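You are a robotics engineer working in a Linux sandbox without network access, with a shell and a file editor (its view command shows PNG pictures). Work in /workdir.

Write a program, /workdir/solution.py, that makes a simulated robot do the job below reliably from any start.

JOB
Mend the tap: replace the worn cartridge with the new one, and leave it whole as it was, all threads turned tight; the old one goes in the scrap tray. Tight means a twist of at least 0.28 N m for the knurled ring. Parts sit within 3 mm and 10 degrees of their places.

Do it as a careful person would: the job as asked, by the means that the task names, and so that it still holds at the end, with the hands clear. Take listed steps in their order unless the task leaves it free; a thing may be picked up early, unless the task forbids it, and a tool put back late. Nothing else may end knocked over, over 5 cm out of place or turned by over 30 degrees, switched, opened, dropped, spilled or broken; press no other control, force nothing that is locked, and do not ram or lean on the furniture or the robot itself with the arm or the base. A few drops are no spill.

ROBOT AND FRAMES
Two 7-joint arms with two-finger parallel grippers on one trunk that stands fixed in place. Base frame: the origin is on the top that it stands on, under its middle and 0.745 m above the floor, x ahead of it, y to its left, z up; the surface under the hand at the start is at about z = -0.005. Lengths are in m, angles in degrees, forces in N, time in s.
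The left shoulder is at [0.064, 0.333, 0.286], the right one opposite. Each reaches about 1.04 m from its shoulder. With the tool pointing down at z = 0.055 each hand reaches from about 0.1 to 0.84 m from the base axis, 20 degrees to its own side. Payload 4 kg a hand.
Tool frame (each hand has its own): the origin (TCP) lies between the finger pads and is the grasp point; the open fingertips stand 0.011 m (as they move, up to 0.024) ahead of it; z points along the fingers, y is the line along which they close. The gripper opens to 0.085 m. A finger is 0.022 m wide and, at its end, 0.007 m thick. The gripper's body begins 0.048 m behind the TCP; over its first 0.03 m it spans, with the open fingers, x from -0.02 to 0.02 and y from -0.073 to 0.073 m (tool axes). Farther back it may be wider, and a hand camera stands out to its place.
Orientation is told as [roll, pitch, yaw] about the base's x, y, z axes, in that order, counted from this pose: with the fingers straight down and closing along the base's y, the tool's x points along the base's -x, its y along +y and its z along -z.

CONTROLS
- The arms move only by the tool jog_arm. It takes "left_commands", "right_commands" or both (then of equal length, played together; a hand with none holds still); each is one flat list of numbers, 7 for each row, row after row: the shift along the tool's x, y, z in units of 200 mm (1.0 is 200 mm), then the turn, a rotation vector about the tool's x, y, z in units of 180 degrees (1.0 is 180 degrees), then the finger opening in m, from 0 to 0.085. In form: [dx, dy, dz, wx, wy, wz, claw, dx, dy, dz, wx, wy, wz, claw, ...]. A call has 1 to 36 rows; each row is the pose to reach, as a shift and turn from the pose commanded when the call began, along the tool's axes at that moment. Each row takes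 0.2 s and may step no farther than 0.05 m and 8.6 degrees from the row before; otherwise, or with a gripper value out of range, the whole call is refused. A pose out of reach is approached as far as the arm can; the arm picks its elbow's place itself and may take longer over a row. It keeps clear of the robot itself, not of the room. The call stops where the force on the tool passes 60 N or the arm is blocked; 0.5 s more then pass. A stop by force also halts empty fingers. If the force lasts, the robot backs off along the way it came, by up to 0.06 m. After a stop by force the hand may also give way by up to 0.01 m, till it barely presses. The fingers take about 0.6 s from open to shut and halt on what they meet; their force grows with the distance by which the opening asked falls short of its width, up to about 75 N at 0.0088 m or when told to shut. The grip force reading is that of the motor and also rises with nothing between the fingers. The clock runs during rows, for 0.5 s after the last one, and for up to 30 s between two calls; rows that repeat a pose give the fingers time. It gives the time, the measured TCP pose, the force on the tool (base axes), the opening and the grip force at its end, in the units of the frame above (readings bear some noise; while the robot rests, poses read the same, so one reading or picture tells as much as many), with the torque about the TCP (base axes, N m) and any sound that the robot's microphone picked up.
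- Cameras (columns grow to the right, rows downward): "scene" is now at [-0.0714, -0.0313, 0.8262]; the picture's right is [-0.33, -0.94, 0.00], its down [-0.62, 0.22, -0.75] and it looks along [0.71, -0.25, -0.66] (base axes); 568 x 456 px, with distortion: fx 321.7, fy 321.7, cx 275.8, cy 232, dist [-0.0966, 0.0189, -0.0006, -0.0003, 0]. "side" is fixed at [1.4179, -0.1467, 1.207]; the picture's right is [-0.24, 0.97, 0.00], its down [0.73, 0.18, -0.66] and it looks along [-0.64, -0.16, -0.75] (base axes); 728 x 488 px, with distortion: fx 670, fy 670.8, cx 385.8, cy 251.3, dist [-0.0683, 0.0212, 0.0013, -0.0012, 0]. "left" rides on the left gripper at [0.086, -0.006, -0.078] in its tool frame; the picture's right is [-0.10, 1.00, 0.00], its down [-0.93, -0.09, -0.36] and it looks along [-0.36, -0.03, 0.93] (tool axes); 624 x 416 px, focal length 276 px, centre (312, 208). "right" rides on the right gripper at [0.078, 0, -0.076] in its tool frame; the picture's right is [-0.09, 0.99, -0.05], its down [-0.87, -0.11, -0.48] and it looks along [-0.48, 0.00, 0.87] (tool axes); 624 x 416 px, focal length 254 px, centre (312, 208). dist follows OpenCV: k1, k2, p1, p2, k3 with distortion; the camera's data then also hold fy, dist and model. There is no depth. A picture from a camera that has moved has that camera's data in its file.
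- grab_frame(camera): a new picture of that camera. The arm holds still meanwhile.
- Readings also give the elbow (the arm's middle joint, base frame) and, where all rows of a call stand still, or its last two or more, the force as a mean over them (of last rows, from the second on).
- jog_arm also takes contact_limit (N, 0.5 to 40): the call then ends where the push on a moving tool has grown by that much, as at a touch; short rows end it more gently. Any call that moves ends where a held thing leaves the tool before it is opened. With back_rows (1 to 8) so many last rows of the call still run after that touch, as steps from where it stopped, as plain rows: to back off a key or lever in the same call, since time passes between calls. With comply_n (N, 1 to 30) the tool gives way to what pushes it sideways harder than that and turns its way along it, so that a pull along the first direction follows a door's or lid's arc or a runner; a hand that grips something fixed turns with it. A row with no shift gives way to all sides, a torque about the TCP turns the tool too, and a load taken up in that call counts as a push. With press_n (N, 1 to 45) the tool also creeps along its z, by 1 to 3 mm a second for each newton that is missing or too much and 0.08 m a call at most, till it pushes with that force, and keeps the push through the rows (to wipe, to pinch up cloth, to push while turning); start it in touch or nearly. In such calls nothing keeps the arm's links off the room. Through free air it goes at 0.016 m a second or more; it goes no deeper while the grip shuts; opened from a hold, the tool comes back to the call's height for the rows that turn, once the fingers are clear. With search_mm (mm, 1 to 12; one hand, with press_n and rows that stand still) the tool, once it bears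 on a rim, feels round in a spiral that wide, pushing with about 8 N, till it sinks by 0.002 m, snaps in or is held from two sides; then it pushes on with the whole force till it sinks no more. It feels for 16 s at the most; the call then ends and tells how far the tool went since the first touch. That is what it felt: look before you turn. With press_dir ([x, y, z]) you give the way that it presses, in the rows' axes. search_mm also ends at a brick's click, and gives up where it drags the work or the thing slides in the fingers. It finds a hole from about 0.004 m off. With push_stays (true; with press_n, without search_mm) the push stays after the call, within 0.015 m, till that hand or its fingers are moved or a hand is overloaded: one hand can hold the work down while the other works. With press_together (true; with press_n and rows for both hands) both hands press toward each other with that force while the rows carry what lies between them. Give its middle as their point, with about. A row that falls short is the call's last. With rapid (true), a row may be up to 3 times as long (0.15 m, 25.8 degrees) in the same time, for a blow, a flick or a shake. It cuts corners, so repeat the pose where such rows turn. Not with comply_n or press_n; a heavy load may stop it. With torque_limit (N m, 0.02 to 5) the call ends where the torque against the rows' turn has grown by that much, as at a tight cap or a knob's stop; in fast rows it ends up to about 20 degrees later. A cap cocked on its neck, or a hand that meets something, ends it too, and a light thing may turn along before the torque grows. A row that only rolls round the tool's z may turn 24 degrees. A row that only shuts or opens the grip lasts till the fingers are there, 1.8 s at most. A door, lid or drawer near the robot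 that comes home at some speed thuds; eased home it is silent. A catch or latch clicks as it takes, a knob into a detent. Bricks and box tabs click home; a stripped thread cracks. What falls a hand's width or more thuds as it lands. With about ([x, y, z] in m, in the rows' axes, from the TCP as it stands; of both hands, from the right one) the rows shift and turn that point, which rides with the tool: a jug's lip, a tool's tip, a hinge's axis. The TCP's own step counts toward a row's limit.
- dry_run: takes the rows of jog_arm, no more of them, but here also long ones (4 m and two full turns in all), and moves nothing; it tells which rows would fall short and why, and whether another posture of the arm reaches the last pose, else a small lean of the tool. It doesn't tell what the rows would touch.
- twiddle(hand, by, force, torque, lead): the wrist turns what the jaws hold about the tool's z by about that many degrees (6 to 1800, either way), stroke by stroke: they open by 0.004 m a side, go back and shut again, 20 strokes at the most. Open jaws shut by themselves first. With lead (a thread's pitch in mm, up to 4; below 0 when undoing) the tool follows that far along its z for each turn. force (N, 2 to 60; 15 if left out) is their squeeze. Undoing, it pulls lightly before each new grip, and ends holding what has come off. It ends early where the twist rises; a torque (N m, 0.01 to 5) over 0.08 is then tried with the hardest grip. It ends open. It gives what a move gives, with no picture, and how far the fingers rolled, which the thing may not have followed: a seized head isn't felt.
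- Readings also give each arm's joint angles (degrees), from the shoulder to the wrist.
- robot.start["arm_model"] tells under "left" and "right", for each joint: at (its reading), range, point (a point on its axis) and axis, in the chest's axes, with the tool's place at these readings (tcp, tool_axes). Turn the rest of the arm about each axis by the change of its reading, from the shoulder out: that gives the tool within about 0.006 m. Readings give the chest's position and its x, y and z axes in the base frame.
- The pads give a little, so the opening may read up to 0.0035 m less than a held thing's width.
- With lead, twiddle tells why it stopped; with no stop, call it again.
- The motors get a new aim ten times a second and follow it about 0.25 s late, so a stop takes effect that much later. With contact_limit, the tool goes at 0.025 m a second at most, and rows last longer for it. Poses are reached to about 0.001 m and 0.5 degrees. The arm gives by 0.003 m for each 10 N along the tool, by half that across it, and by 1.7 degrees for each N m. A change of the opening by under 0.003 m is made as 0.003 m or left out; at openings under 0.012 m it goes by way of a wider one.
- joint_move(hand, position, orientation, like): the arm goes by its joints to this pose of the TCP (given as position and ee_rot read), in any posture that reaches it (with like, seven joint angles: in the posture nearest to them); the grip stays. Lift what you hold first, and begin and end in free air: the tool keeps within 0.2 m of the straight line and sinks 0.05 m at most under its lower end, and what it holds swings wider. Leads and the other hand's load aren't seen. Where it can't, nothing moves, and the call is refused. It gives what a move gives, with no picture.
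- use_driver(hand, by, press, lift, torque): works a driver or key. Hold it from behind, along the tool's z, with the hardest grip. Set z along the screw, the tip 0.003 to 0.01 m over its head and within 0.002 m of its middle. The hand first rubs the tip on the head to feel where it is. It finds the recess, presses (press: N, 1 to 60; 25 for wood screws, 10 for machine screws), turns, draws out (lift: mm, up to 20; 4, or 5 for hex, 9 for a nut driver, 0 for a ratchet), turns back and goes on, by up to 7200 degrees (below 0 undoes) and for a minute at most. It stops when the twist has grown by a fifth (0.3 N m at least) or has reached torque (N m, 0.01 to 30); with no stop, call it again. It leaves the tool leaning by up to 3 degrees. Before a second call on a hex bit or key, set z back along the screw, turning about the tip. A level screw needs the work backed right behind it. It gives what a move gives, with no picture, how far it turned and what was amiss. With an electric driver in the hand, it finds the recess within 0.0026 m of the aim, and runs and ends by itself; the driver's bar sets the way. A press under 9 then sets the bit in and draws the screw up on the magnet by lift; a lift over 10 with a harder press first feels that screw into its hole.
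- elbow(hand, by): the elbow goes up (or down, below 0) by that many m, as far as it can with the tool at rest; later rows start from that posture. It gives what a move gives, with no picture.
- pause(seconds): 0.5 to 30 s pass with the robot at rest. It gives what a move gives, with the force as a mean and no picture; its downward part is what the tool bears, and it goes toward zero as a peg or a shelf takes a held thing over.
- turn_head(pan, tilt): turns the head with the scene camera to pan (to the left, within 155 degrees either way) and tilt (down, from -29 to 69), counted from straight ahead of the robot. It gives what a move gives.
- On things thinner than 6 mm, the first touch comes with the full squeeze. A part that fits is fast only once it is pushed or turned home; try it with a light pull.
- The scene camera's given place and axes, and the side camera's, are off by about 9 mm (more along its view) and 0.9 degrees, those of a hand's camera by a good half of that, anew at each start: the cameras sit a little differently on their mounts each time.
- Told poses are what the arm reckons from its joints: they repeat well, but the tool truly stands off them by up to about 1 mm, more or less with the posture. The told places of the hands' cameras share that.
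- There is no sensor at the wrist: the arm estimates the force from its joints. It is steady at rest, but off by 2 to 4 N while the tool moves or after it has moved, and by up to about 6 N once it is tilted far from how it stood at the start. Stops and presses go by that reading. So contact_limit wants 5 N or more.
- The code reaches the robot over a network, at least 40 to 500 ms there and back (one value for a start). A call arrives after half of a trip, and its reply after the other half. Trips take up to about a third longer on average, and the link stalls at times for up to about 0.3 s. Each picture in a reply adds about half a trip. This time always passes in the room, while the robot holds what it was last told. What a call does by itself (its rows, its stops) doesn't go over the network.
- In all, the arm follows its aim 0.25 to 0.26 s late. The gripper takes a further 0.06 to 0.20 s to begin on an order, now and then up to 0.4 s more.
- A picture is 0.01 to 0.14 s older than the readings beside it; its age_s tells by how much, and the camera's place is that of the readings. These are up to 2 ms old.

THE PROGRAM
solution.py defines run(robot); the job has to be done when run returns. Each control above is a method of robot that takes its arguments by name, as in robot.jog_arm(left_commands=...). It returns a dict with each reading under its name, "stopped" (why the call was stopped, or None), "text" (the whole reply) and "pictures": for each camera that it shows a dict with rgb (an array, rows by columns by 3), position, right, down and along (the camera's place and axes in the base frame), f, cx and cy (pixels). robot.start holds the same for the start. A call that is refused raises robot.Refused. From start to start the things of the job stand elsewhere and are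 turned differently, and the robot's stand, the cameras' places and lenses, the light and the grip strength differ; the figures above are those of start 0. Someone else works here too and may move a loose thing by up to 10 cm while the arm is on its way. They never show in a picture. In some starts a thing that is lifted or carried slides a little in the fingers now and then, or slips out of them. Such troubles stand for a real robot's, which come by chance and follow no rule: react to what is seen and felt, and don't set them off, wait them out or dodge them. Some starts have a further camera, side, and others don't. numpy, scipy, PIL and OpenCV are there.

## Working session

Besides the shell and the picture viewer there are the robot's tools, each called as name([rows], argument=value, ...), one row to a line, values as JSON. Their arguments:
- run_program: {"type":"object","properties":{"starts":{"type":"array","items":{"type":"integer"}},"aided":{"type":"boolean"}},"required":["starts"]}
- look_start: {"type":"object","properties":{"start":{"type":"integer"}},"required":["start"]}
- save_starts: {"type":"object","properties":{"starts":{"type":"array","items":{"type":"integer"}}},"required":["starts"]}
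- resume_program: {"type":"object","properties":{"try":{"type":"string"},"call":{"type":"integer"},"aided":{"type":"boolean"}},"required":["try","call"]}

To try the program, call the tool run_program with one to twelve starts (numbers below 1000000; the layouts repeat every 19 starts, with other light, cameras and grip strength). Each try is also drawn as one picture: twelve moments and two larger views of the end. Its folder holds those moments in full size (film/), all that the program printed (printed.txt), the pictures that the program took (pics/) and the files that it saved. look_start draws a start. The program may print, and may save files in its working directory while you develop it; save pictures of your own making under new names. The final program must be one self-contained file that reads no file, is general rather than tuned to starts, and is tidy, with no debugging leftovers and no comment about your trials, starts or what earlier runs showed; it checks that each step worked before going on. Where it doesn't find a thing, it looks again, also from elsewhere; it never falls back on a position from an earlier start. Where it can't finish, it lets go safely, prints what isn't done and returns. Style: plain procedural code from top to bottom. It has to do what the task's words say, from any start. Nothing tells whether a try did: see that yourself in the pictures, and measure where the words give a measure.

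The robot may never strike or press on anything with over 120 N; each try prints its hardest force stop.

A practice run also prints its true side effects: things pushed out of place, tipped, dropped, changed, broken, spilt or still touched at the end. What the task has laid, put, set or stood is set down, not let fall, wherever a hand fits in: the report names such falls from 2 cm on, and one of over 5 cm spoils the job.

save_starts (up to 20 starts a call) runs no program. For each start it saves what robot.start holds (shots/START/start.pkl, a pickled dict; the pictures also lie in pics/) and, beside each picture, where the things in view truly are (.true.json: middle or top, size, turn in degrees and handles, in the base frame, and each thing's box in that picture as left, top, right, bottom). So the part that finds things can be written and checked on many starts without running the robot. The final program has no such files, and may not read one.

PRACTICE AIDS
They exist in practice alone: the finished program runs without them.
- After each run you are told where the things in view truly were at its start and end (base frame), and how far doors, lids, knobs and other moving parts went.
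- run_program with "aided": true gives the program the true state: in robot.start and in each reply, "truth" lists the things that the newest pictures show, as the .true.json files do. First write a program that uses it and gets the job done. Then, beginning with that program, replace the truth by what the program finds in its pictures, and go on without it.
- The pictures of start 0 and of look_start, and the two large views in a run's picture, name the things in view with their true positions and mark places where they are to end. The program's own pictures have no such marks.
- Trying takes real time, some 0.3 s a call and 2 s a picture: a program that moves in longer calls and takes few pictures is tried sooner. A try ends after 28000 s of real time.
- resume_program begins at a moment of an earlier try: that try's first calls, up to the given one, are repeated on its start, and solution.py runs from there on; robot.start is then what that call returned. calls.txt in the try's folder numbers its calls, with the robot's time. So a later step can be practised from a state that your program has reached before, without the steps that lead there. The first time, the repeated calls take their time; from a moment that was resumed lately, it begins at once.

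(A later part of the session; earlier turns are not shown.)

```bash
cd /workdir && cat src/motion.py
```

```text
"""Mend a mixer tap: take off its lever, dome and ring, swap the cartridge, and put it together again.

Lengths are in m, except for the models of the things, which are in mm and are scaled to what the camera sees.
A thing's own frame has u along the spout (or its handle or rib), v to the left of that, and z up from its foot.
"""
from contextlib import suppress
from functools import cache
from itertools import combinations, product
from operator import itemgetter
from types import SimpleNamespace

import cv2
import numpy as np
from scipy import ndimage
from scipy.optimize import least_squares
from scipy.spatial import ConvexHull, cKDTree
from scipy.spatial.transform import Rotation

MERIT = itemgetter(0)       # choices are tuples that begin with how good they are
FINGERS_DOWN = np.diag([-1.0, 1.0, -1.0])
DOWN = np.array([0, 0, -1.0])
UPRIGHT = np.zeros(3)
UPPER_ARM, FOREARM, WRIST_TO_TCP = 0.421, 0.314, 0.31
WRIST_REACH = 0.705
SHUT, WIDE = 0.0, 0.085
PLAY = 0.014                # how much wider than a part the fingers stand to pass it
CLEAR_OF_ROOM = 0.45        # height at which a hand passes over everything on the bench
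CLEAR_OF_TAP = 0.225        # height above the mat at which a hand and its load pass over the tap
MEETING = np.array([0.48, 0, CLEAR_OF_ROOM])        # where a part passes from hand to hand

SLAB_BACK, SLAB_FRONT, SLAB_SIDE, SLAB_TOP = -49.5, 109.5, 99.4, 28.3
MAT = (0.32, 0.65)
DOTS = np.array([[8.0, -4.8, 161.8], [8.0, 4.8, 161.8]])
PITCH = 0.0015
THREAD = 5.5                # how far the ring sinks from its seat as it is screwed down
STROKE = 176
TIGHT = 0.5                 # N m; well over the twist asked for, since the reading is coarse

# size: outer diameter; width: between the pads; grip: of the fingertips above the foot; seat: of the foot on the tap;
# travel: how far it is lifted to come free; period: the turn after which the fingers fit it again;
# section: radius and height of the corners of its round body; waists: height and width where it can be held anyhow.
CARTRIDGE = dict(size=35, height=72, seat=78.5, travel=45, waists=[(15, 35), (44, 24)],
                 section=[(0, 0), (17.3, 0), (17.3, 30), (12, 30), (12, 52), (5.5, 52), (5.5, 72), (0, 72)])
PARTS = {
    "lever": SimpleNamespace(size=41, height=23.5, width=41, grip=3, seat=138, travel=21, period=180,
                             colours=["grey"], waists=[(3, 41), (11, 41)],
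                             section=[(0, 0), (20.5, 0), (20.5, 21), (0, 23.5)]),
    "dome": SimpleNamespace(size=48, height=20, width=48, grip=2.5, seat=115, travel=21, period=15,
                            colours=["grey"], waists=[(8, 48)],
                            section=[(21.7, 0), (24, 0), (24, 14), (18.2, 20.3), (13, 20.3), (13, 18), (21.7, 14)]),
    "ring": SimpleNamespace(size=41, height=17.5, width=40, grip=3, seat=115.5, travel=24, period=15,
                            colours=["brass"], waists=[(11, 40)],
                            section=[(12.5, 0), (17.3, 0), (17.3, 5.5), (20.2, 5.5), (20.2, 17.6), (12.5, 17.6)]),
    "worn cartridge": SimpleNamespace(width=24, grip=40, period=15, colours=["grey", "brass"], **CARTRIDGE),
    "new cartridge": SimpleNamespace(width=9, grip=55, period=90, colours=["blue"], **CARTRIDGE),
}


class Trouble(Exception):
    """A step did not work."""


def altered(record, **changes):
    return SimpleNamespace(**{**vars(record), **changes})


# ---------------------------------------------------------------- geometry

def heading(degrees):
    return np.array([np.cos(np.radians(degrees)), np.sin(np.radians(degrees))])


def bearing(vector):
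    return np.degrees(np.arctan2(vector[1], vector[0]))


def wrap(angle, period=360.0):
    return (angle + period / 2) % period - period / 2


def at(xy, z):
    return np.array([xy[0], xy[1], z])


def apart(first, second):
    """The level distance between places."""
    return np.linalg.norm(np.asarray(first)[..., :2] - np.asarray(second)[..., :2], axis=-1)


def turn(vector):
    return Rotation.from_rotvec(vector, degrees=True).as_matrix()


def twist_between(first, second):
    return Rotation.from_matrix(first.T @ second).as_rotvec(degrees=True)


def between(first, second, share):
    return first[0] + (second[0] - first[0]) * share, first[1] @ turn(twist_between(first[1], second[1]) * share)


def tool_axes(yaw, lean=UPRIGHT):
    """The fingers down, turned by yaw and then leant by a level rotation vector."""
    return turn(lean) @ turn([0, 0, yaw]) @ FINGERS_DOWN


def yaw_and_lean(frame):
    normal = np.cross(DOWN, frame[:, 2])
    lean = normal / max(np.linalg.norm(normal), 1e-9) * slant(frame)
    return bearing(-(turn(-lean) @ frame)[:, 0]), lean


def slant(frame):
    """By how many degrees the fingers point away from straight down."""
    return np.degrees(np.arctan2(np.hypot(*frame[:2, 2]), -frame[2, 2]))


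def lean_toward(way, degrees):
    """The lean that makes the fingers point a little along a level way."""
    return at(heading(way - 90), 0) * degrees


def box(u, v, z):
    return np.array([(a, b, c) for a in u for b in v for c in z], float)


def circle(radius, z, count=12):
    return np.array([at(radius * heading(a), z) for a in np.arange(count) * 360 / count])


def grid(middle, half, cell, z):
    """Points of a level square."""
    steps = np.arange(-round(half / cell), round(half / cell) + 1) * cell
    x, y = np.meshgrid(middle[0] + steps, middle[1] + steps)
    return np.dstack([x, y, np.full_like(x, z)])


def placed(points, xy, z, yaw, scale):
    """Points of a model in the base frame."""
    return at(xy, z) + np.asarray(points, float) * scale / 1000 @ turn([0, 0, yaw]).T


def on_tap(tap, points):
    return placed(points, tap.place, tap.floor, tap.yaw, tap.scale)


def over_slab(tap, points):
    u, v, _ = np.moveaxis((points - at(tap.place, 0)) @ turn([0, 0, tap.yaw]) * 1000 / tap.scale, -1, 0)
    return (u > SLAB_BACK) & (u < SLAB_FRONT) & (abs(v) < SLAB_SIDE)


def level(tap, height):
    return tap.floor + height * tap.scale / 1000


def middle_of(name):
    return np.array([0, 0, PARTS[name].height / 2])


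def handle_points(u, v, z):
    """Points of the lever's handle, with z counted from its sloping middle."""
    points = box(u, v, z)
    return points + np.outer(17 + 0.11 * points[:, 0], [0, 0, 1])


def corners(name):
    """Points round the edges of a part."""
    rims = [circle(radius, z) for radius, z in PARTS[name].section if radius]
    return np.vstack(rims + [handle_points(range(25, 90, 10), (-10, 10), (-2, 2))] * (name == "lever"))


def body_points(tap, name, middle, axes):
    """The same in the base frame, for one pose of the part or for many."""
    return middle[..., None, :] + (corners(name) - middle_of(name)) * tap.scale / 1000 @ np.swapaxes(axes, -1, -2)


def tip_length(opening):
    """How far the fingertips stand ahead of the TCP; they swing on links as they shut."""
    return np.sqrt(0.05715 ** 2 - (opening / 2 - 0.0049) ** 2) - 0.0325


def hand_hulls(opening):
    """The fingers and the gripper's body as convex groups of points in the tool's frame."""
    gap, tip = opening / 2, tip_length(opening)
    pad = np.vstack([box((-0.011, 0.011), (gap, gap + 0.008), [tip]),
                     box((-0.014, 0.014), (gap, gap + 0.02), [tip - 0.04])])
    links = np.vstack([box((-0.02, 0.02), (gap, gap + 0.028), [tip - 0.04]),
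                       box((-0.02, 0.02), (0, 0.07), [-0.075])])
    body = np.vstack([circle(0.038, -0.055), circle(0.045, -0.14)])
    return [hull * [1, side, 1] for hull in (pad, links) for side in (-1, 1)] + [body]


def whole_hand(opening):
    """The same with the camera, the housings on the gripper and the wrist."""
    return hand_hulls(opening) + [box((0.05, 0.11), (-0.027, 0.027), (-0.065, -0.12)),
                                  box((-0.06, -0.03), (-0.022, 0.022), (-0.082, -0.135)),
                                  box((0.04, 0.08), (-0.048, 0.048), (-0.15, -0.185)),
                                  np.vstack([circle(0.046, -0.14), circle(0.046, -0.3)])]


@cache
def hand_points(opening):
    points = [np.linspace(a, b, 7) for hull in whole_hand(opening) for a, b in combinations(hull, 2)]
    return np.unique(np.round(np.vstack(points), 3), axis=0)


@cache
def hand_faces(opening):
    return [np.unique(ConvexHull(hull).equations.round(5), axis=0) for hull in whole_hand(opening)]


def clearance(points, opening, place, frame):
    """How near these points come to a hand at this pose; below 0 some are inside it."""
    local = frame.T @ (points - place).T
    return min((faces[:, :3] @ local + faces[:, 3:]).max(0).min() for faces in hand_faces(opening))


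# ---------------------------------------------------------------- moving an arm

def make_arm(robot, hand):
    arm = SimpleNamespace(robot=robot, hand=hand, model=robot.start["arm_model"][hand], reply=robot.start,
                          side=1 if hand == "left" else -1, opening=WIDE, held=None)
    arm.aim = pose(arm)
    return arm


def ask(arm, control, **arguments):
    """Use a control of the robot and keep its readings."""
    try:
        arm.reply = getattr(arm.robot, control)(**arguments)
    except arm.robot.Refused as refusal:
        raise Trouble(f"the robot refused a move ({refusal})") from None
    return arm.reply


def position(arm):
    return np.array(arm.reply[arm.hand + "_position"])


def pose(arm):
    angles = arm.reply[arm.hand + "_ee_rot"]
    return position(arm), Rotation.from_euler("xyz", angles, degrees=True).as_matrix() @ FINGERS_DOWN


def push(arm, way=DOWN):
    """How hard the tool presses this way; below 0 it pulls."""
    return -way @ arm.reply[arm.hand + "_contact_force"]


def width(arm):
    return arm.reply[arm.hand + "_gripper_width"]


def shoulder(arm):
    return np.array(arm.reply["chest position"]) + at(arm.model["point"][0], arm.model["point"][1][2])


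def outward(arm, place):
    return bearing(np.asarray(place)[:2] - shoulder(arm)[:2])


def wrist_angle(arm, place, yaw):
    """How far from the middle of its travel the wrist stands with the tool at this place and yaw."""
    return wrap(yaw - outward(arm, place) - 180)


def wrist_yaw(arm, place, angle=0.0):
    return outward(arm, place) + 180 + angle


def in_reach(arm, place, frame):
    wrist = place - WRIST_TO_TCP * frame[:, 2] - shoulder(arm)
    return np.hypot(*wrist[:2]) > 0.255 + 0.28 * wrist[2] and np.linalg.norm(wrist) < WRIST_REACH


def wrist_bend(arm, place, frame):
    """The angle between the forearm and the tool at a pose within reach, with the elbow up."""
    wrist = place - WRIST_TO_TCP * frame[:, 2] - shoulder(arm)
    span = min(np.linalg.norm(wrist), WRIST_REACH)
    climb = np.arcsin(wrist[2] / span) - np.arccos((span ** 2 + FOREARM ** 2 - UPPER_ARM ** 2) / (2 * span * FOREARM))
    return np.degrees(np.arccos(at(np.cos(climb) * heading(bearing(wrist)), np.sin(climb)) @ frame[:, 2]))


def lean_to_reach(arm, place, yaw=0.0, point=(0, 0, 0), lean=UPRIGHT):
    """A lean, as near as may be to the given one, with which a point of the tool comfortably reaches a place."""
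    for angle in sorted(np.arange(-40, 60, 0.5), key=abs):
        tried = lean + lean_toward(outward(arm, place), angle)
        frame = tool_axes(yaw, tried)
        if in_reach(arm, place - frame @ point, frame):
            return tried
    raise Trouble("a place is out of reach")


def miss(arm, wanted):
    """How far the tool stands off a pose, in mm and in degrees."""
    place, frame = pose(arm)
    return np.linalg.norm(place - wanted[0]) * 1000, np.linalg.norm(twist_between(frame, wanted[1]))


def check_hold(arm):
    """Fingers that shut further have lost their load, unless they have caught it higher up, where it is thinner."""
    grasp = arm.held
    if grasp and width(arm) < grasp.width - 0.004:
        arm.held = None
        stand(arm, 3)
        if width(arm) > 0.004:
            arm.held = altered(grasp, width=width(arm), place=grasp.place - 0.02 * grasp.frame[:, 2])
        raise Trouble(f"the {grasp.name} slipped")


def jog(arm, poses, **options):
    """Play rows through these poses and tell why they were stopped. arm.aim follows the pose last commanded."""
    place, frame = arm.aim
    numbers = []
    for p, r in poses:
        numbers += [*(frame.T @ (p - place) / 0.2), *(twist_between(frame, r) / 180), arm.opening]
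    options[arm.hand + "_commands"] = [float(n) for n in numbers]
    reply = ask(arm, "jog_arm", **options)
    if "out of reach" in reply["text"] or "now the measured one" in reply["text"]:
        arm.aim = pose(arm)
    elif reply["stopped"]:
        line = [between(a, b, s) for a, b in zip([arm.aim] + poses, poses) for s in np.linspace(0, 1, 20)]
        arm.aim = min(line, key=lambda passed: np.hypot(*miss(arm, passed)))
    else:
        arm.aim = poses[-1]
    check_hold(arm)
    return reply["stopped"]


def stand(arm, rows=1, **options):
    return jog(arm, [arm.aim] * rows, **options)


def grip(arm, opening):
    arm.opening, arm.held = min(opening, WIDE), None
    stand(arm)
    return width(arm)


def slide(arm, vector, step, **options):
    count = int(np.clip(np.ceil(np.linalg.norm(vector) / step - 1e-6), 1, 36))
    return jog(arm, [(arm.aim[0] + vector * (i + 1) / count, arm.aim[1]) for i in range(count)], **options)


def shift(arm, rise, step, **options):
    """Go straight up or down."""
    return slide(arm, -rise * DOWN, step, **options)


def let_go(arm, distance=0.04):
    """Open the fingers and draw them back off the part."""
    grip(arm, width(arm) + PLAY)
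    slide(arm, -distance * arm.aim[1][:, 2], 0.015)


def roll(arm, degrees, step=12, lead=0.0, **options):
    """Turn about the tool's own axis, clockwise from above, sinking by lead for each full turn."""
    place, frame = arm.aim
    angles = np.linspace(0, degrees, int(np.ceil(abs(degrees) / step)) + 1)[1:]
    return jog(arm, [(place - [0, 0, lead * a / 360], frame @ turn([0, 0, a])) for a in angles], **options)


def raise_elbow(arm):
    """Bring the elbow back up when it has wandered to one side."""
    wrist = arm.aim[0] - WRIST_TO_TCP * arm.aim[1][:, 2]
    aside = (arm.reply[arm.hand + "_elbow"] - shoulder(arm))[:2] @ heading(outward(arm, wrist) + 90)
    if abs(aside) > 0.22 - 0.2 * apart(wrist, shoulder(arm)):
        ask(arm, "elbow", hand=arm.hand, by=0.3)
        arm.aim = pose(arm)


def move(arm, place, yaw=None, lean=None, step=0.03, rest=0):
    """Go straight through free air, turning the way that keeps the wrist off its stops."""
    start = arm.aim[0]
    start_yaw, start_lean = yaw_and_lean(arm.aim[1])
    lean = lean_to_reach(arm, place) if lean is None else lean
    by_joint = wrist_yaw(arm, start, -arm.side * arm.reply[arm.hand + "_joint angles"][6])
    start_yaw = by_joint + wrap(start_yaw - by_joint)
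    kept = np.clip(start_yaw - wrist_yaw(arm, place), -160, 160)
    yaw = wrist_yaw(arm, place, kept if yaw is None else wrist_angle(arm, place, yaw))
    angle = abs(yaw - start_yaw) + np.linalg.norm(lean - start_lean)
    count = int(max(1, np.ceil(np.linalg.norm(place - start) / step), np.ceil(angle / 7.5)))
    poses = [(start + (place - start) * s,
              tool_axes(start_yaw + (yaw - start_yaw) * s, start_lean + (lean - start_lean) * s))
             for s in np.minimum(np.arange(1, count + rest + 1) / count, 1)]
    for first in range(0, len(poses), 18):
        leg = poses[first:first + 18]
        if jog(arm, leg):
            raise Trouble("the arm was " + arm.reply["stopped"])
        off, askew = miss(arm, leg[-1])
        arm.aim = between(arm.aim, pose(arm), 1.0 if off > 2 or askew > 1.2 else 0.1)
        if off > 15 or askew > 5:
            raise Trouble("the arm fell short of a pose")


def move_exactly(arm, place, yaw, lean=UPRIGHT):
    for _ in range(3):
        move(arm, place, yaw, lean, step=0.02, rest=3)
        off, askew = miss(arm, (place, tool_axes(yaw, lean)))
        if off < 0.5 and askew < 0.4:
            return
        arm.aim = between(arm.aim, pose(arm), 0.7)


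def high_place(arm, way):
    return at(shoulder(arm)[:2] + 0.45 * heading(way), CLEAR_OF_ROOM)


def swing(arm, way):
    """Swing the hand, high above the bench and with the elbow up, till it stands this way from the shoulder."""
    shift(arm, max(CLEAR_OF_ROOM - position(arm)[2], 0), 0.03)
    begin = outward(arm, position(arm))
    for angle in np.linspace(begin, way, int(abs(way - begin) / 45) + 2)[1:].tolist():
        try:
            ask(arm, "joint_move", hand=arm.hand, position=high_place(arm, angle).tolist(),
                orientation=[0, 0, wrap(angle + 180)], like=[-arm.side * angle, 20, 0, 55, 0, 105, 0])
            arm.aim = pose(arm)
        except Trouble:
            move(arm, high_place(arm, angle), angle + 180, UPRIGHT)
        check_hold(arm)
        if arm.reply["stopped"]:
            raise Trouble("the arm was " + arm.reply["stopped"])


def creep(arm, way, goal):
    """Go gently this way, at most till level with a goal, and tell whether something was met."""
    for _ in range(5):
        free, left = push(arm, way), way @ (goal - arm.aim[0])
        if left < 0.001 or not slide(arm, left * way, 0.0025, contact_limit=6):
            return push(arm, way) - free > 3 and way @ (goal - position(arm)) > 0.001
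        met = position(arm)
        slide(arm, 0.0025 * way, 0.0025)
        if way @ (position(arm) - met) < 0.0012:
            return True
    return True


def touch_down(arm, lowest):
    return creep(arm, DOWN, at(arm.aim[0], lowest))


def press(arm, newtons):
    """Lean on what the tool touches, through the arm's own give."""
    for _ in range(10):
        missing = newtons - push(arm)
        if missing < 2.5 or shift(arm, -min(missing / 2600, 0.009), 0.002):
            break


def ease(arm):
    """Take the push or pull off, leaving the tool where it is."""
    shift(arm, position(arm)[2] - arm.aim[0][2], 0.005)


def pull(arm, height, newtons):
    """Rise slowly to a height, pulling no harder than this, and tell whether that was enough."""
    for _ in range(3):
        if not shift(arm, height - arm.aim[0][2], 0.00125, contact_limit=newtons):
            return True
        ease(arm)
    return False
```

```bash
cd /workdir && cat src/seeing0.py src/seeing1.py src/seeing2.py src/seeing3.py src/seeing4.py
```

```text
# ---------------------------------------------------------------- pictures

def make_view(picture, fix=np.zeros(6)):
    """A picture with its camera; fix corrects the camera's told place (mm) and turn, in its own axes."""
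    told = np.array([picture["right"], picture["down"], picture["along"]], float).T
    view = SimpleNamespace(rgb=np.array(picture["rgb"], np.float32), told=told,
                           told_place=np.array(picture["position"], float),
                           focal=np.array([picture["f"], picture.get("fy", picture["f"])]),
                           centre=np.array([picture["cx"], picture["cy"]]) - 0.5, dist=picture.get("dist"))
    view.clear = np.ones(view.rgb.shape[:2], np.float32)
    return refit(view, fix)


def refit(view, fix):
    view.place, view.frame = view.told_place + view.told @ fix[:3] / 1000, view.told @ turn(fix[3:])
    return view


def project(view, points):
    local = (np.asarray(points) - view.place) @ view.frame
    flat = local[..., :2] / np.maximum(local[..., 2:], 1e-4)
    if view.dist is not None:
        square = np.minimum((flat ** 2).sum(-1, keepdims=True), 2.0)
        flat = flat * (1 + view.dist[0] * square + view.dist[1] * square ** 2)
    return np.clip(flat * view.focal + view.centre, -9000, 9000)


def unproject(view, pixels, z):
    """Where the rays through these pixels of a hand's camera meet the level z."""
    flat = (np.asarray(pixels, float) - view.centre) / view.focal
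    rays = np.concatenate([flat, np.ones_like(flat[..., :1])], -1) @ view.frame.T
    return view.place + rays * (z - view.place[2]) / rays[..., 2:]


def sample(image, pixels):
    """The image's values at these pixels; 0 outside it."""
    listed = np.asarray(pixels, np.float32).reshape(-1, 2)
    padded = np.pad(listed, ((0, -len(listed) % 512), (0, 0))).reshape(-1, 512, 2)
    values = cv2.remap(image, padded, None, cv2.INTER_LINEAR)
    return values.reshape(-1, *image.shape[2:])[:len(listed)].reshape(*np.shape(pixels)[:-1], *image.shape[2:])


def tints(rgb):
    """Brightness, redness and blueness on a log scale, so that shade and a colour cast only shift them."""
    r, g, b = np.moveaxis(np.log(rgb + 8), -1, 0)
    return np.stack([g, r - (g + b) / 2, b - g], -1)


def blur(image, sigma):
    return cv2.GaussianBlur(image, (0, 0), sigma)


def clear_of(view, hulls, margin):
    """Which pixels are still clear once these convex groups of points, and a margin round them, are hidden."""
    clear = view.clear.copy()
    for points in hulls:
        outline = cv2.convexHull(np.int32(project(view, points).round()))
        cv2.fillConvexPoly(clear, outline, 0)
        cv2.polylines(clear, [outline], True, 0, 2 * margin + 1)
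    return clear


# ---------------------------------------------------------------- finding the tap

def search_slab(view, middle, half, floor, yaws):
    """The best place for a pale slab on an even, cooler ground: its score, the column's place and the spout's way."""
    cell, best = 0.005, (-np.inf, None, None)
    image = np.dstack([tints(blur(view.rgb, 0.8)), view.clear])
    square = grid([0, 0], half + 0.12, cell, 0) * 1000
    long, wide = round((SLAB_FRONT - SLAB_BACK) / 2000 / cell), round(SLAB_SIDE / 1000 / cell)
    probes = [(np.array([a * long, b * wide * 0.6]), np.array([a, 0])) for a in (-1, 1) for b in (-1, 1)]
    probes += [(np.array([a * long * 0.55, b * wide]), np.array([0, b])) for a in (-1, 0, 1) for b in (-1, 1)]
    for yaw in yaws:
        points = placed(square, middle, floor + SLAB_TOP / 1000, yaw, 1.0)
        top = sample(image, project(view, points))
        strips = [cv2.blur(top, (2, 8)), cv2.blur(top, (8, 2))]
        steps, around = [], []
        for point, normal in probes:
            inner, outer, beyond = (np.roll(strips[abs(normal[1])], -np.int32(point + k * normal), (1, 0))
                                    for k in (-1.5, 2, 6))
            seen = (inner[..., 3] > 0.99) & (beyond[..., 3] > 0.99)
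            paler, warmer = inner[..., :2].sum(-1) - outer[..., :2].sum(-1), inner[..., 1] - beyond[..., 1]
            steps.append(seen * np.clip(np.minimum(paler / 0.3, np.minimum(warmer, 0.65 - warmer) / 0.15), -1, 1)
                         + 0.1 * seen * np.clip(paler, -1, 1))
            around.append(beyond[..., 1:3])
        uneven = np.abs(around - np.median(around, 0)).sum(-1)
        score = np.mean(steps, 0) - 3 * np.minimum(uneven, 0.15).mean(0)
        spot = np.unravel_index(score.argmax(), score.shape)
        if score[spot] > best[0]:
            best = score[spot], points[spot][:2] - (SLAB_FRONT + SLAB_BACK) / 2000 * heading(yaw), yaw
    return best


def slab_outline():
    """Points along the slab's upper edges, each with its outward normal, in mm."""
    along, across = np.linspace(SLAB_BACK + 7, SLAB_FRONT - 7, 30), np.linspace(7 - SLAB_SIDE, SLAB_SIDE - 7, 34)
    rows = [(u, side * SLAB_SIDE, SLAB_TOP, 0, side, 0) for side in (-1, 1) for u in along]
    rows += [(u, v, SLAB_TOP, side, 0, 0) for side, u in ((-1, SLAB_BACK), (1, SLAB_FRONT)) for v in across]
    return np.array(rows)[:, :3], np.array(rows)[:, 3:]


def tap_hulls(tap):
    """The column, the spout and the lever's handle."""
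    column = np.vstack([circle(30, SLAB_TOP), circle(25, 165)])
    return [on_tap(tap, hull) for hull in (column, box((0, 140), (-14, 14), (70, 110)),
                                           box((0, 88), (-10, 10), (150, 165)))]


def slab_lines(tap):
    """The ends of the slab's twelve edges."""
    ends = box((SLAB_BACK, SLAB_FRONT), (-SLAB_SIDE, SLAB_SIDE), (0, SLAB_TOP))
    return [on_tap(tap, [a, b]) for a, b in combinations(ends, 2) if (a != b).sum() == 1]


def slab_edges(view, tap, reach):
    """Where the slab's outline shows against the mat, within reach (mm) of where it is thought to be."""
    points, normals = slab_outline()
    offsets = np.arange(-reach - 4, reach + 4.01, 0.25)
    lines = on_tap(tap, points[:, None] + normals[:, None] * offsets[:, None])
    pixels = project(view, lines)
    usable = sample(clear_of(view, tap_hulls(tap), 2), pixels).min(1) > 0.99
    usable &= ((view.place - on_tap(tap, points)) * (lines[:, -1] - lines[:, 0])).sum(1) < 0
    colours = sample(blur(view.rgb, 0.8), pixels)
    fall = -ndimage.gaussian_filter1d(colours[..., 0], 2, order=1)
    peak = fall[:, 16:-16].argmax(1) + 16
    rows = np.arange(len(points))
    step = tints(colours[rows, peak - 15]) - tints(colours[rows, peak + 15])
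    usable &= (step[:, 0] + step[:, 1] > 0.12) & (step[:, 1] > 0.06)
    before, middle, after = (fall[rows, peak + k] for k in (-1, 0, 1))
    share = np.clip((after - before) / np.maximum(4 * middle - 2 * before - 2 * after, 1e-6), -1, 1)
    found = pixels[rows, peak] + (pixels[rows, peak + 1] - pixels[rows, peak]) * share[:, None]
    tangent = project(view, on_tap(tap, points + np.cross(normals, [0, 0, 1]))) - project(view, on_tap(tap, points))
    across = tangent[:, ::-1] * [1, -1] / np.linalg.norm(tangent, axis=1, keepdims=True)
    return points[usable], found[usable], across[usable]


def find_dots(view, near, z, scale, reach):
    """The pixels of the lever's red and blue dot, if they lie within reach of a place at height z."""
    points = grid(near, reach + 0.012, 0.0005, z)
    top = sample(view.rgb * view.clear[..., None], project(view, points))
    spots = []
    for tint in (top[..., 0] - np.maximum(top[..., 1], top[..., 2]), top[..., 2] - top[..., 0]):
        peaks = blur(tint, 2.5) - blur(tint, 8)
        rows, columns = np.nonzero((peaks == ndimage.maximum_filter(peaks, 9)) & (peaks > 6))
        spots.append([(peaks[r, c], r, c, peaks) for r, c in zip(rows, columns)
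                      if min(r, c) > 6 and max(r, c) < len(top) - 7])
    gap = np.linalg.norm(DOTS[0] - DOTS[1]) * scale / 0.5
    pairs = [(a, b) for a in spots[0] for b in spots[1] if abs(np.hypot(a[1] - b[1], a[2] - b[2]) / gap - 1) < 0.3]
    if not pairs:
        return None
    middles = []
    for height, r, c, peaks in max(pairs, key=lambda pair: pair[0][0] * pair[1][0]):
        weights = np.maximum(peaks[r - 6:r + 7, c - 6:c + 7] - height / 2, 0)[..., None]
        middles.append((points[r - 6:r + 7, c - 6:c + 7] * weights).sum((0, 1)) / weights.sum())
    return project(view, middles)


def changed(tap, change):
    """The tap moved by so many mm in x and y, degrees, mm in z and percent of its size."""
    return SimpleNamespace(place=tap.place + change[:2] / 1000, yaw=tap.yaw + change[2],
                           floor=tap.floor + change[3] / 1000, scale=tap.scale + change[4] / 100)


def edge_errors(view, tap, edges):
    points, pixels, across = edges
    return ((project(view, on_tap(tap, points)) - pixels) * across).sum(1)


def calibrate(views, tap, fix, touches=()):
    """Fit the tap and the camera's fix to pictures of the whole tap and to touches (height in the model, z)."""
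    dots = [find_dots(view, tap.place, level(tap, DOTS[0, 2]), tap.scale, 0.035) for view in views]

    def errors(x):
        guess, parts = changed(tap, x[:5]), [x[5:] / [4, 4, 6, 0.4, 0.4, 0.4]]
        for view, edges, pixels in zip(views, outlines, dots):
            refit(view, x[5:])
            parts.append(edge_errors(view, guess, edges))
            if pixels is not None:
                parts += [(project(view, on_tap(guess, DOTS)) - pixels).ravel()] * 6
        parts += [[(level(guess, height) - z) * 1000] * 12 for height, z in touches]
        return np.concatenate(parts + parts[:1] * 3)

    for reach in (22, 10, 4):
        outlines = [slab_edges(refit(view, fix), tap, reach) for view in views]
        found = least_squares(errors, np.r_[np.zeros(5), fix], loss="soft_l1" if reach > 4 else "cauchy")
        tap, fix = changed(tap, found.x[:5]), found.x[5:]
    agree = sum((abs(edge_errors(refit(view, fix), tap, edges)) < 1.2).sum() for view, edges in zip(views, outlines))
    return tap, fix, agree / len(views)


def track_slab(view, tap, reaches=(9, 3)):
    """The tap as one picture shows it, or None if its slab is not near there."""
    for reach in reaches:
        edges = slab_edges(view, tap, reach)
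        if len(edges[0]) < 25:
            return None
        found = least_squares(lambda x: np.r_[edge_errors(view, changed(tap, np.r_[x, 0, 0]), edges), x / 30],
                              np.zeros(3), loss="soft_l1", f_scale=0.5)
        tap = changed(tap, np.r_[found.x, 0, 0])
    agree, sides = abs(found.fun[:-3]) < 1.5, abs(edges[0][:, 1]) == SLAB_SIDE
    return tap if min((agree & sides).sum(), (agree & ~sides).sum()) >= 8 and agree.mean() > 0.6 else None


# ---------------------------------------------------------------- finding the loose things

# How the round parts look when they stand: a cue, its weight, and the circle (radius and height in mm) where it shows.
LOOKS = {
    "ring": [("edge", 0.25, 12.5, 17.7), ("edge", 0.25, 20.3, 17.7), ("brass", 0.5, 16.5, 17.5),
             ("brass", -0.3, 31, 8)],
    "dome": [("edge", 0.4, 13, 20), ("edge", 0.3, 18.2, 20), ("edge", 0.3, 24.4, 14), ("brass", -0.3, 20, 16),
             ("blue", -0.5, 15, 20), ("red", -0.5, 28, 5)],
    "new cartridge": [("edge", 0.2, 17.4, 30), ("blue", 0.4, 16, 29), ("blue", 0.2, 16, 8), ("blue", 0.2, 10.5, 52),
                      ("blue", -0.3, 3, 72), ("blue", -0.2, 22, 20)],
}


def ramp(values, low, high):
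    return np.clip((values - low) / (high - low), 0, 1)


def read_cues(view, mat):
    """Maps of colours and edges. Colours are judged against the mat's, at those of its points that are in view."""
    smooth = blur(view.rgb, 0.7)
    pixels = project(view, mat)
    seen = sample(view.clear, pixels) > 0.99
    ground = sample(smooth, pixels[seen]) if seen.sum() > 20 else smooth[view.clear > 0]
    light, red, blue = np.moveaxis(tints(smooth) - np.median(tints(ground), 0), -1, 0)
    slopes = cv2.Sobel(np.sqrt(smooth), -1, 1, 0) + 1j * cv2.Sobel(np.sqrt(smooth), -1, 0, 1)
    edge = (slopes ** 2).sum(-1) / ((abs(slopes) ** 2).sum(-1) + 12)
    view.cues = {"edge": np.dstack([edge.real, edge.imag]) * view.clear[..., None]}
    for name, cue in (("blue", ramp(blue / 2 - red, 0.3, 0.6)), ("red", ramp(red + blue / 2, 0.45, 0.7)),
                      ("brass", ramp(-blue, 0.15, 0.4) * ramp(red, 0.1, 0.25)),
                      ("mat", ramp(np.hypot(red, blue), 0.17, 0.1) * ramp(abs(light + 0.2), 0.8, 0.6))):
        view.cues[name] = np.float32(cue * view.clear)
    return view


def edge_match(view, points, tangents):
    """How well the picture's edges follow a model's, point by point, from 0 to 1."""
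    pixels = project(view, points)
    way = project(view, points + tangents) - pixels
    angle = 2 * np.arctan2(way[..., 1], way[..., 0])
    edge = sample(view.cues["edge"], pixels)
    return np.maximum(-edge[..., 0] * np.cos(angle) - edge[..., 1] * np.sin(angle), 0)


def has_colour(views, name, middle, axes, scale):
    """Whether the pictures show a part's own colour where it would be in this pose; others are of a like size."""
    points = middle + (circle(0.4 * PARTS[name].size, 9, 24) - middle_of(name)) * scale / 1000 @ axes.T
    maps = [np.dstack([view.cues["blue"], view.cues["brass"], view.clear]) for view in views]
    blue, brass, seen = sum(sample(image, project(view, points)).sum(0) for image, view in zip(maps, views))
    return ("blue" if blue > 0.15 * seen else "brass" if brass > 0.5 * seen else "grey") in PARTS[name].colours


def find_round(view, name, near, reach, floor, scale):
    """The best place for a round part that stands at the height floor, and its score."""
    for half, cell, count in ((reach, 0.0015, 12), (0.003, 0.00025, 48)):
        places = grid(near, half, cell, floor)[:, :, None]
        score = 0
        for cue, weight, radius, height in LOOKS[name]:
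            rim = circle(radius, height, count) * scale / 1000
            values = (edge_match(view, places + rim, np.cross(rim, [0, 0, 0.01])) if cue == "edge"
                      else sample(view.cues[cue], project(view, places + rim)))
            score = score + weight * values.mean(-1)
        score = blur(score, 0.0005 / cell)
        near = places.reshape(-1, 3)[score.argmax(), :2]
    return near, score.max()


def find_rib(view, place, floor, scale):
    """The way that the cartridge's rib points, seen from straight above, or None. It is square to the stem."""
    yaws = np.arange(360.0)
    rib, beside = box((19.3, 20.3), (-2, 0, 2), [29]), box((18.5, 19.5), (-8, -6.5, 6.5, 8), [29])
    blue = [[sample(view.cues["blue"], project(view, placed(points, place, floor, yaw, scale))).mean()
             for yaw in yaws] for points in (rib, beside)]
    score = ndimage.gaussian_filter1d(np.subtract(*blue), 3, mode="wrap")
    top = blur(sample(view.rgb[..., 0], project(view, grid(place, 0.008, 0.00025, floor + 0.072 * scale))), 2)
    square = np.angle(((cv2.Scharr(top, -1, 1, 0) + 1j * cv2.Scharr(top, -1, 0, 1)) ** 4).sum(), deg=True) / 4
    off = wrap(square - yaws[score.argmax()], 90)
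    return yaws[score.argmax()] + off if score.max() > 0.4 and abs(off) < 12 else None


def find_lever(view, near, reach, floor, scale):
    """The place of the lever's hub, the way of its handle, and a score."""
    z = floor + (DOTS[0, 2] - 138) * scale / 1000
    dots = find_dots(view, near, z, scale, reach + 0.008)
    if dots is None:
        return near, 0, 0
    red, blue = unproject(view, dots, z)[:, :2]
    handle = np.array([(u, v, 17 + 0.11 * u) for u in np.linspace(26, 78, 12) for v in (-10, 10)])
    yaws = bearing(blue - red) - 90 + np.arange(-12, 12.1, 0.5)
    hubs = [(red + blue) / 2 - DOTS[0, 0] * scale / 1000 * heading(yaw) for yaw in yaws]
    score = [edge_match(view, placed(handle, hub, floor, yaw, scale), at(heading(yaw), 0) / 1000).mean()
             for hub, yaw in zip(hubs, yaws)]
    score = ndimage.gaussian_filter1d(score, 1.5)
    return hubs[score.argmax()], yaws[score.argmax()], score.max()


def find_tray(view, near, reach, floor):
    """The middle and sides of the red tray, or None; its turn is told only if all of it is in view."""
    cell = 0.002
    points = grid(near, reach + 0.08, cell, floor + 0.018)
    pixels = project(view, points)
    red = cv2.morphologyEx(np.uint8(sample(view.cues["red"], pixels) > 0.5), cv2.MORPH_CLOSE, np.ones((3, 3)))
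    hidden = cv2.dilate(np.uint8(sample(view.clear, pixels) < 0.99), np.ones((5, 5)))
    trays = []
    for contour in cv2.findContours(red, cv2.RETR_EXTERNAL, cv2.CHAIN_APPROX_NONE)[0]:
        middle, sides, yaw = cv2.minAreaRect(contour)
        filled = cv2.contourArea(cv2.convexHull(contour)) / max(sides[0] * sides[1], 1)
        whole = hidden[contour[:, 0, 1], contour[:, 0, 0]].mean() < 0.12
        if max(sides) * cell < 0.17 and (filled > 0.8 or not whole) and min(sides) * cell > (0.06 if whole else 0.04):
            trays.append(SimpleNamespace(place=points[0, 0, :2] + np.array(middle) * cell, yaw=yaw if whole else None,
                                         sides=np.array(sides) * cell))
    return min(trays, key=lambda tray: (tray.yaw is None, apart(tray.place, near)), default=None)


def around_slab(tap):
    points, normals = slab_outline()
    return on_tap(tap, np.vstack([(points + normals * gap) * [1, 1, 0] for gap in (25, 40)]))


def find_mat(views, tap):
    """Points of the oblong mat that any of these pictures shows bare, and how much room each has around it."""
    cell = 0.005
    square = grid([0, 0], 0.45, cell, 0) * 1000
    middle, size = on_tap(tap, [50, 0, 0]), (round(MAT[0] / cell), round(MAT[1] / cell))
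    fits = []
    for yaw in tap.yaw + np.arange(-20, 21, 2):
        points = placed(square, middle, tap.floor, yaw, 1.0)
        votes = np.array([sample(np.dstack([view.cues["mat"], view.clear]), project(view, points)) for view in views])
        cover = cv2.blur((2 * votes[..., 0] - votes[..., 1]).sum(0) / np.maximum(votes[..., 1].sum(0), 1), size)
        cover[abs(square).max(-1) > 70] = -1
        inside = abs(square - square.reshape(-1, 3)[cover.argmax()])[..., :2] < np.multiply(MAT, 500)
        fits.append((cover.max(), points, inside.all(-1) & (votes[..., 0].max(0) > 0.5)))
    _, points, bare = max(fits, key=MERIT)
    bare = ndimage.binary_opening(bare & ~over_slab(tap, points), iterations=2)
    return points[bare], ndimage.distance_transform_edt(bare)[bare] * cell


# ---------------------------------------------------------------- finding a part that lies anyhow

def skin(name):
    """Points on a part's edges and round faces: each with the way its line runs and the normals on either side."""
    section, rows, none = np.array(PARTS[name].section, float), [], np.zeros(3)
    for first, second in zip(section, np.roll(section, -1, 0)):
        for point in circle(first[0], first[1], int(np.pi * first[0])) if first[0] else ():
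            rows.append((point, np.cross([0, 0, 1 / first[0]], point), none, none))
        length = np.linalg.norm(second - first)
        out, up = (second - first) / length
        for angle in range(0, 360, 10) if up and first[0] else ():
            normals = [at(up * heading(angle + side), -out) for side in (-5, 5)]
            rows += [(at(r * heading(angle), z), at(out * heading(angle), up), *normals)
                     for r, z in np.linspace(first, second, int(length / 2) + 2)[1:-1]]
    if name == "lever":
        rows += [(point, [1, 0, 0.11], none, none) for point in handle_points(range(22, 83, 3), (-10, 10), (-2, 2))]
        rows += [(point, [0, 1, 0], none, none) for point in handle_points([85.5], range(-6, 7, 3), (-2, 2))]
        rows += [(point, [1, 0, 0], none, none) for point in box((-3, -1, 1, 3), (-4.7, 4.7), [0])]
        rows += [(point, [0, 1, 0], none, none) for point in box((-4.7, 4.7), (-3, -1, 1, 3), [0])]
    return np.moveaxis(np.array(rows, np.float32), 1, 0)


@cache
def aspects(name):
    """The lines that a part shows from each of many sides: the sides, points on the lines, their ways and length."""
    points, ways, before, after = skin(name)
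    solid = np.zeros((320, 120), np.uint8)
    cv2.fillPoly(solid, [np.int32(np.multiply(PARTS[name].section, 4))], 1)
    solid = cv2.erode(solid, np.ones((5, 5)))
    heights = np.linspace(-1, 1, 500)
    sides = np.array([at(np.sqrt(1 - z * z) * heading(137.5 * i), z) for i, z in enumerate(heights)])
    picks, lengths = [], []
    for side in sides:
        lines = np.flatnonzero((before @ side) * (after @ side) <= 0)
        u, v, z = np.moveaxis(points[lines, None] + np.outer(np.geomspace(1.5, 90, 45), side), -1, 0)
        hidden = sample(solid, np.dstack([np.hypot(u, v), z]) * 4) > 0
        if name == "lever":
            hidden |= (abs(u - 43) < 42) & (abs(v) < 9.7) & (abs(z - 17 - 0.11 * u) < 2)
        lines = lines[~hidden.any(1)]
        crowded = cKDTree(np.cross(points[lines], side)).query_ball_point(np.cross(points[lines], side), 1.7)
        kept = np.zeros(len(lines), bool)
        for i, near in enumerate(crowded):
            kept[i] = not kept[near].any()
        lines = lines[kept]
        picks.append(lines[np.linspace(0, len(lines) - 1, 90).astype(int)])
        lengths.append(len(lines))
    return cKDTree(sides), (points - middle_of(name))[picks], ways[picks], lengths / np.mean(lengths)


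def air_under(tap, name, middles, frames):
    """How far a part in each of these poses would have to sink to meet the slab or the mat."""
    body = body_points(tap, name, middles, frames)
    return (body[..., 2] - level(tap, SLAB_TOP * over_slab(tap, body))).min(1)


def pose_scores(views, name, middles, frames, tap, stride=1):
    """How well a part's lines, in each of these poses, lie on the edges in the pictures; less for a sunken pose."""
    sides, points, ways, lengths = aspects(name)
    to_base, total = np.swapaxes(frames, 1, 2) * tap.scale / 1000, 0
    for view in views:
        toward = np.einsum("ni,nij->nj", view.place - middles, frames)
        side = sides.query(toward / np.linalg.norm(toward, axis=1, keepdims=True))[1]
        lines = middles[:, None] + points[side, ::stride] @ to_base
        pixels = project(view, lines)
        way = (project(view, lines + ways[side, ::stride] @ to_base) - pixels) @ [1, 1j]
        way = (way / np.maximum(abs(way), 1e-9)) ** 2
        cosine, sine, chance = np.moveaxis(sample(view.edges, pixels), -1, 0)
        match = np.maximum(-cosine * way.real - sine * way.imag, 0) - chance
        lopsided = abs(((match - match.mean(1, keepdims=True)) * way).mean(1))
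        total += (match.mean(1) - lopsided) * lengths[side] ** 0.25
    return total / len(views) + 20 * np.minimum(air_under(tap, name, middles, frames) + 0.009, 0)


def softened(view, sigma):
    """A picture with its edges spread out, and with the match that a line gets by chance at each pixel."""
    edge = view.cues["edge"]
    spread = blur(edge, sigma) * max(1, 0.8 * sigma)
    chance = (0.4 * blur(np.linalg.norm(spread, axis=-1), 20) + 0.1) * view.clear
    return SimpleNamespace(**vars(view), edges=np.dstack([spread, chance]))


def bustle(views, points):
    """How much the pictures show edges that run all ways around these points."""
    votes = 0
    for view in views:
        edge = view.cues["edge"]
        busy = blur(np.linalg.norm(edge, axis=-1), 10) - np.linalg.norm(blur(edge, 10), axis=-1)
        votes += sample(np.dstack([busy, blur(view.clear, 10)]), project(view, points))
    return blur(votes[..., 0] / np.maximum(votes[..., 1], 1), 1)


def likely_places(views, earlier, tap, mat):
    """Places on and near the mat where a thing seems to lie; first those where the earlier pictures show none."""
    points = grid(tap.place, 0.55, 0.004, level(tap, 15))
    points[over_slab(tap, points), 2] = level(tap, SLAB_TOP + 15)
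    astray = np.where(over_slab(tap, points), 0, cKDTree(mat[:, :2]).query(points[..., :2])[0])
    now, nearness, places = bustle(views, points), ramp(astray, 0.25, 0.02), []
    for signs in [now - 1.2 * bustle(earlier, points)] * 3 + [now * ramp(astray, 0.06, 0.02)] * 3:
        places.append(points.reshape(-1, 3)[(signs * nearness).argmax(), :2])
        nearness[apart(points, places[-1]) < 0.06] = 0
    return places


def find_pose(views, name, place, tap):
    """The pose at about this place in which a part fits the pictures best: a score, its middle and its axes."""
    luck, found = np.random.default_rng(0), []
    body = body_points(tap, name, np.zeros(3), np.eye(3))
    stages = [(sigma, stride, kept, rounds, [softened(view, sigma) for view in views])
              for sigma, stride, kept, rounds in ((2.5, 3, 1000, 25), (1.3, 2, 300, 35), (0.5, 1, 30, 80))]
    rests = [(0, 0), (180, -3), (90, 8), (-90, 8)] if name == "lever" else [(0, 0), (180, 0), (90, 0)]
    for rest in rests + [None]:
        count = 15000 if rest else 60000
        tilts = np.tile(rest, (count, 1)) if rest else luck.uniform(-1, 1, (count, 2)) * [180, 50]
        frames = Rotation.from_euler("xyz", np.c_[tilts, luck.uniform(0, 360, count)], degrees=True).as_matrix()
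        within = (luck.choice(body, count) + luck.choice(body, count)) / 2
        middles = at(place, 0) - np.einsum("nij,nj->ni", frames, within) + luck.normal(0, 0.008, (count, 3))
        middles[:, 2] -= air_under(tap, name, middles, frames)
        freedom = [0.001, 0.001, 0.0015] + ([0, 0, 4] if rest else [4, 4, 4])
        for sigma, stride, kept, rounds, soft in stages:
            scores = pose_scores(soft, name, middles, frames, tap, stride)
            best = np.argsort(-scores)[:kept]
            middles, frames, scores = middles[best], frames[best], scores[best]
            for _ in range(rounds):
                steps = luck.normal(0, sigma, (kept, 6)) * luck.uniform(0.2, 1.6, (kept, 1)) ** 2 * freedom
                tried = middles + steps[:, :3], turn(steps[:, 3:]) @ frames
                gained = pose_scores(soft, name, *tried, tap, stride)
                better = gained > scores
                middles[better], frames[better], scores[better] = tried[0][better], tried[1][better], gained[better]
        found.append((scores.max() * (1 if rest else 0.85), middles[scores.argmax()], frames[scores.argmax()]))
    return max(found, key=MERIT)
```

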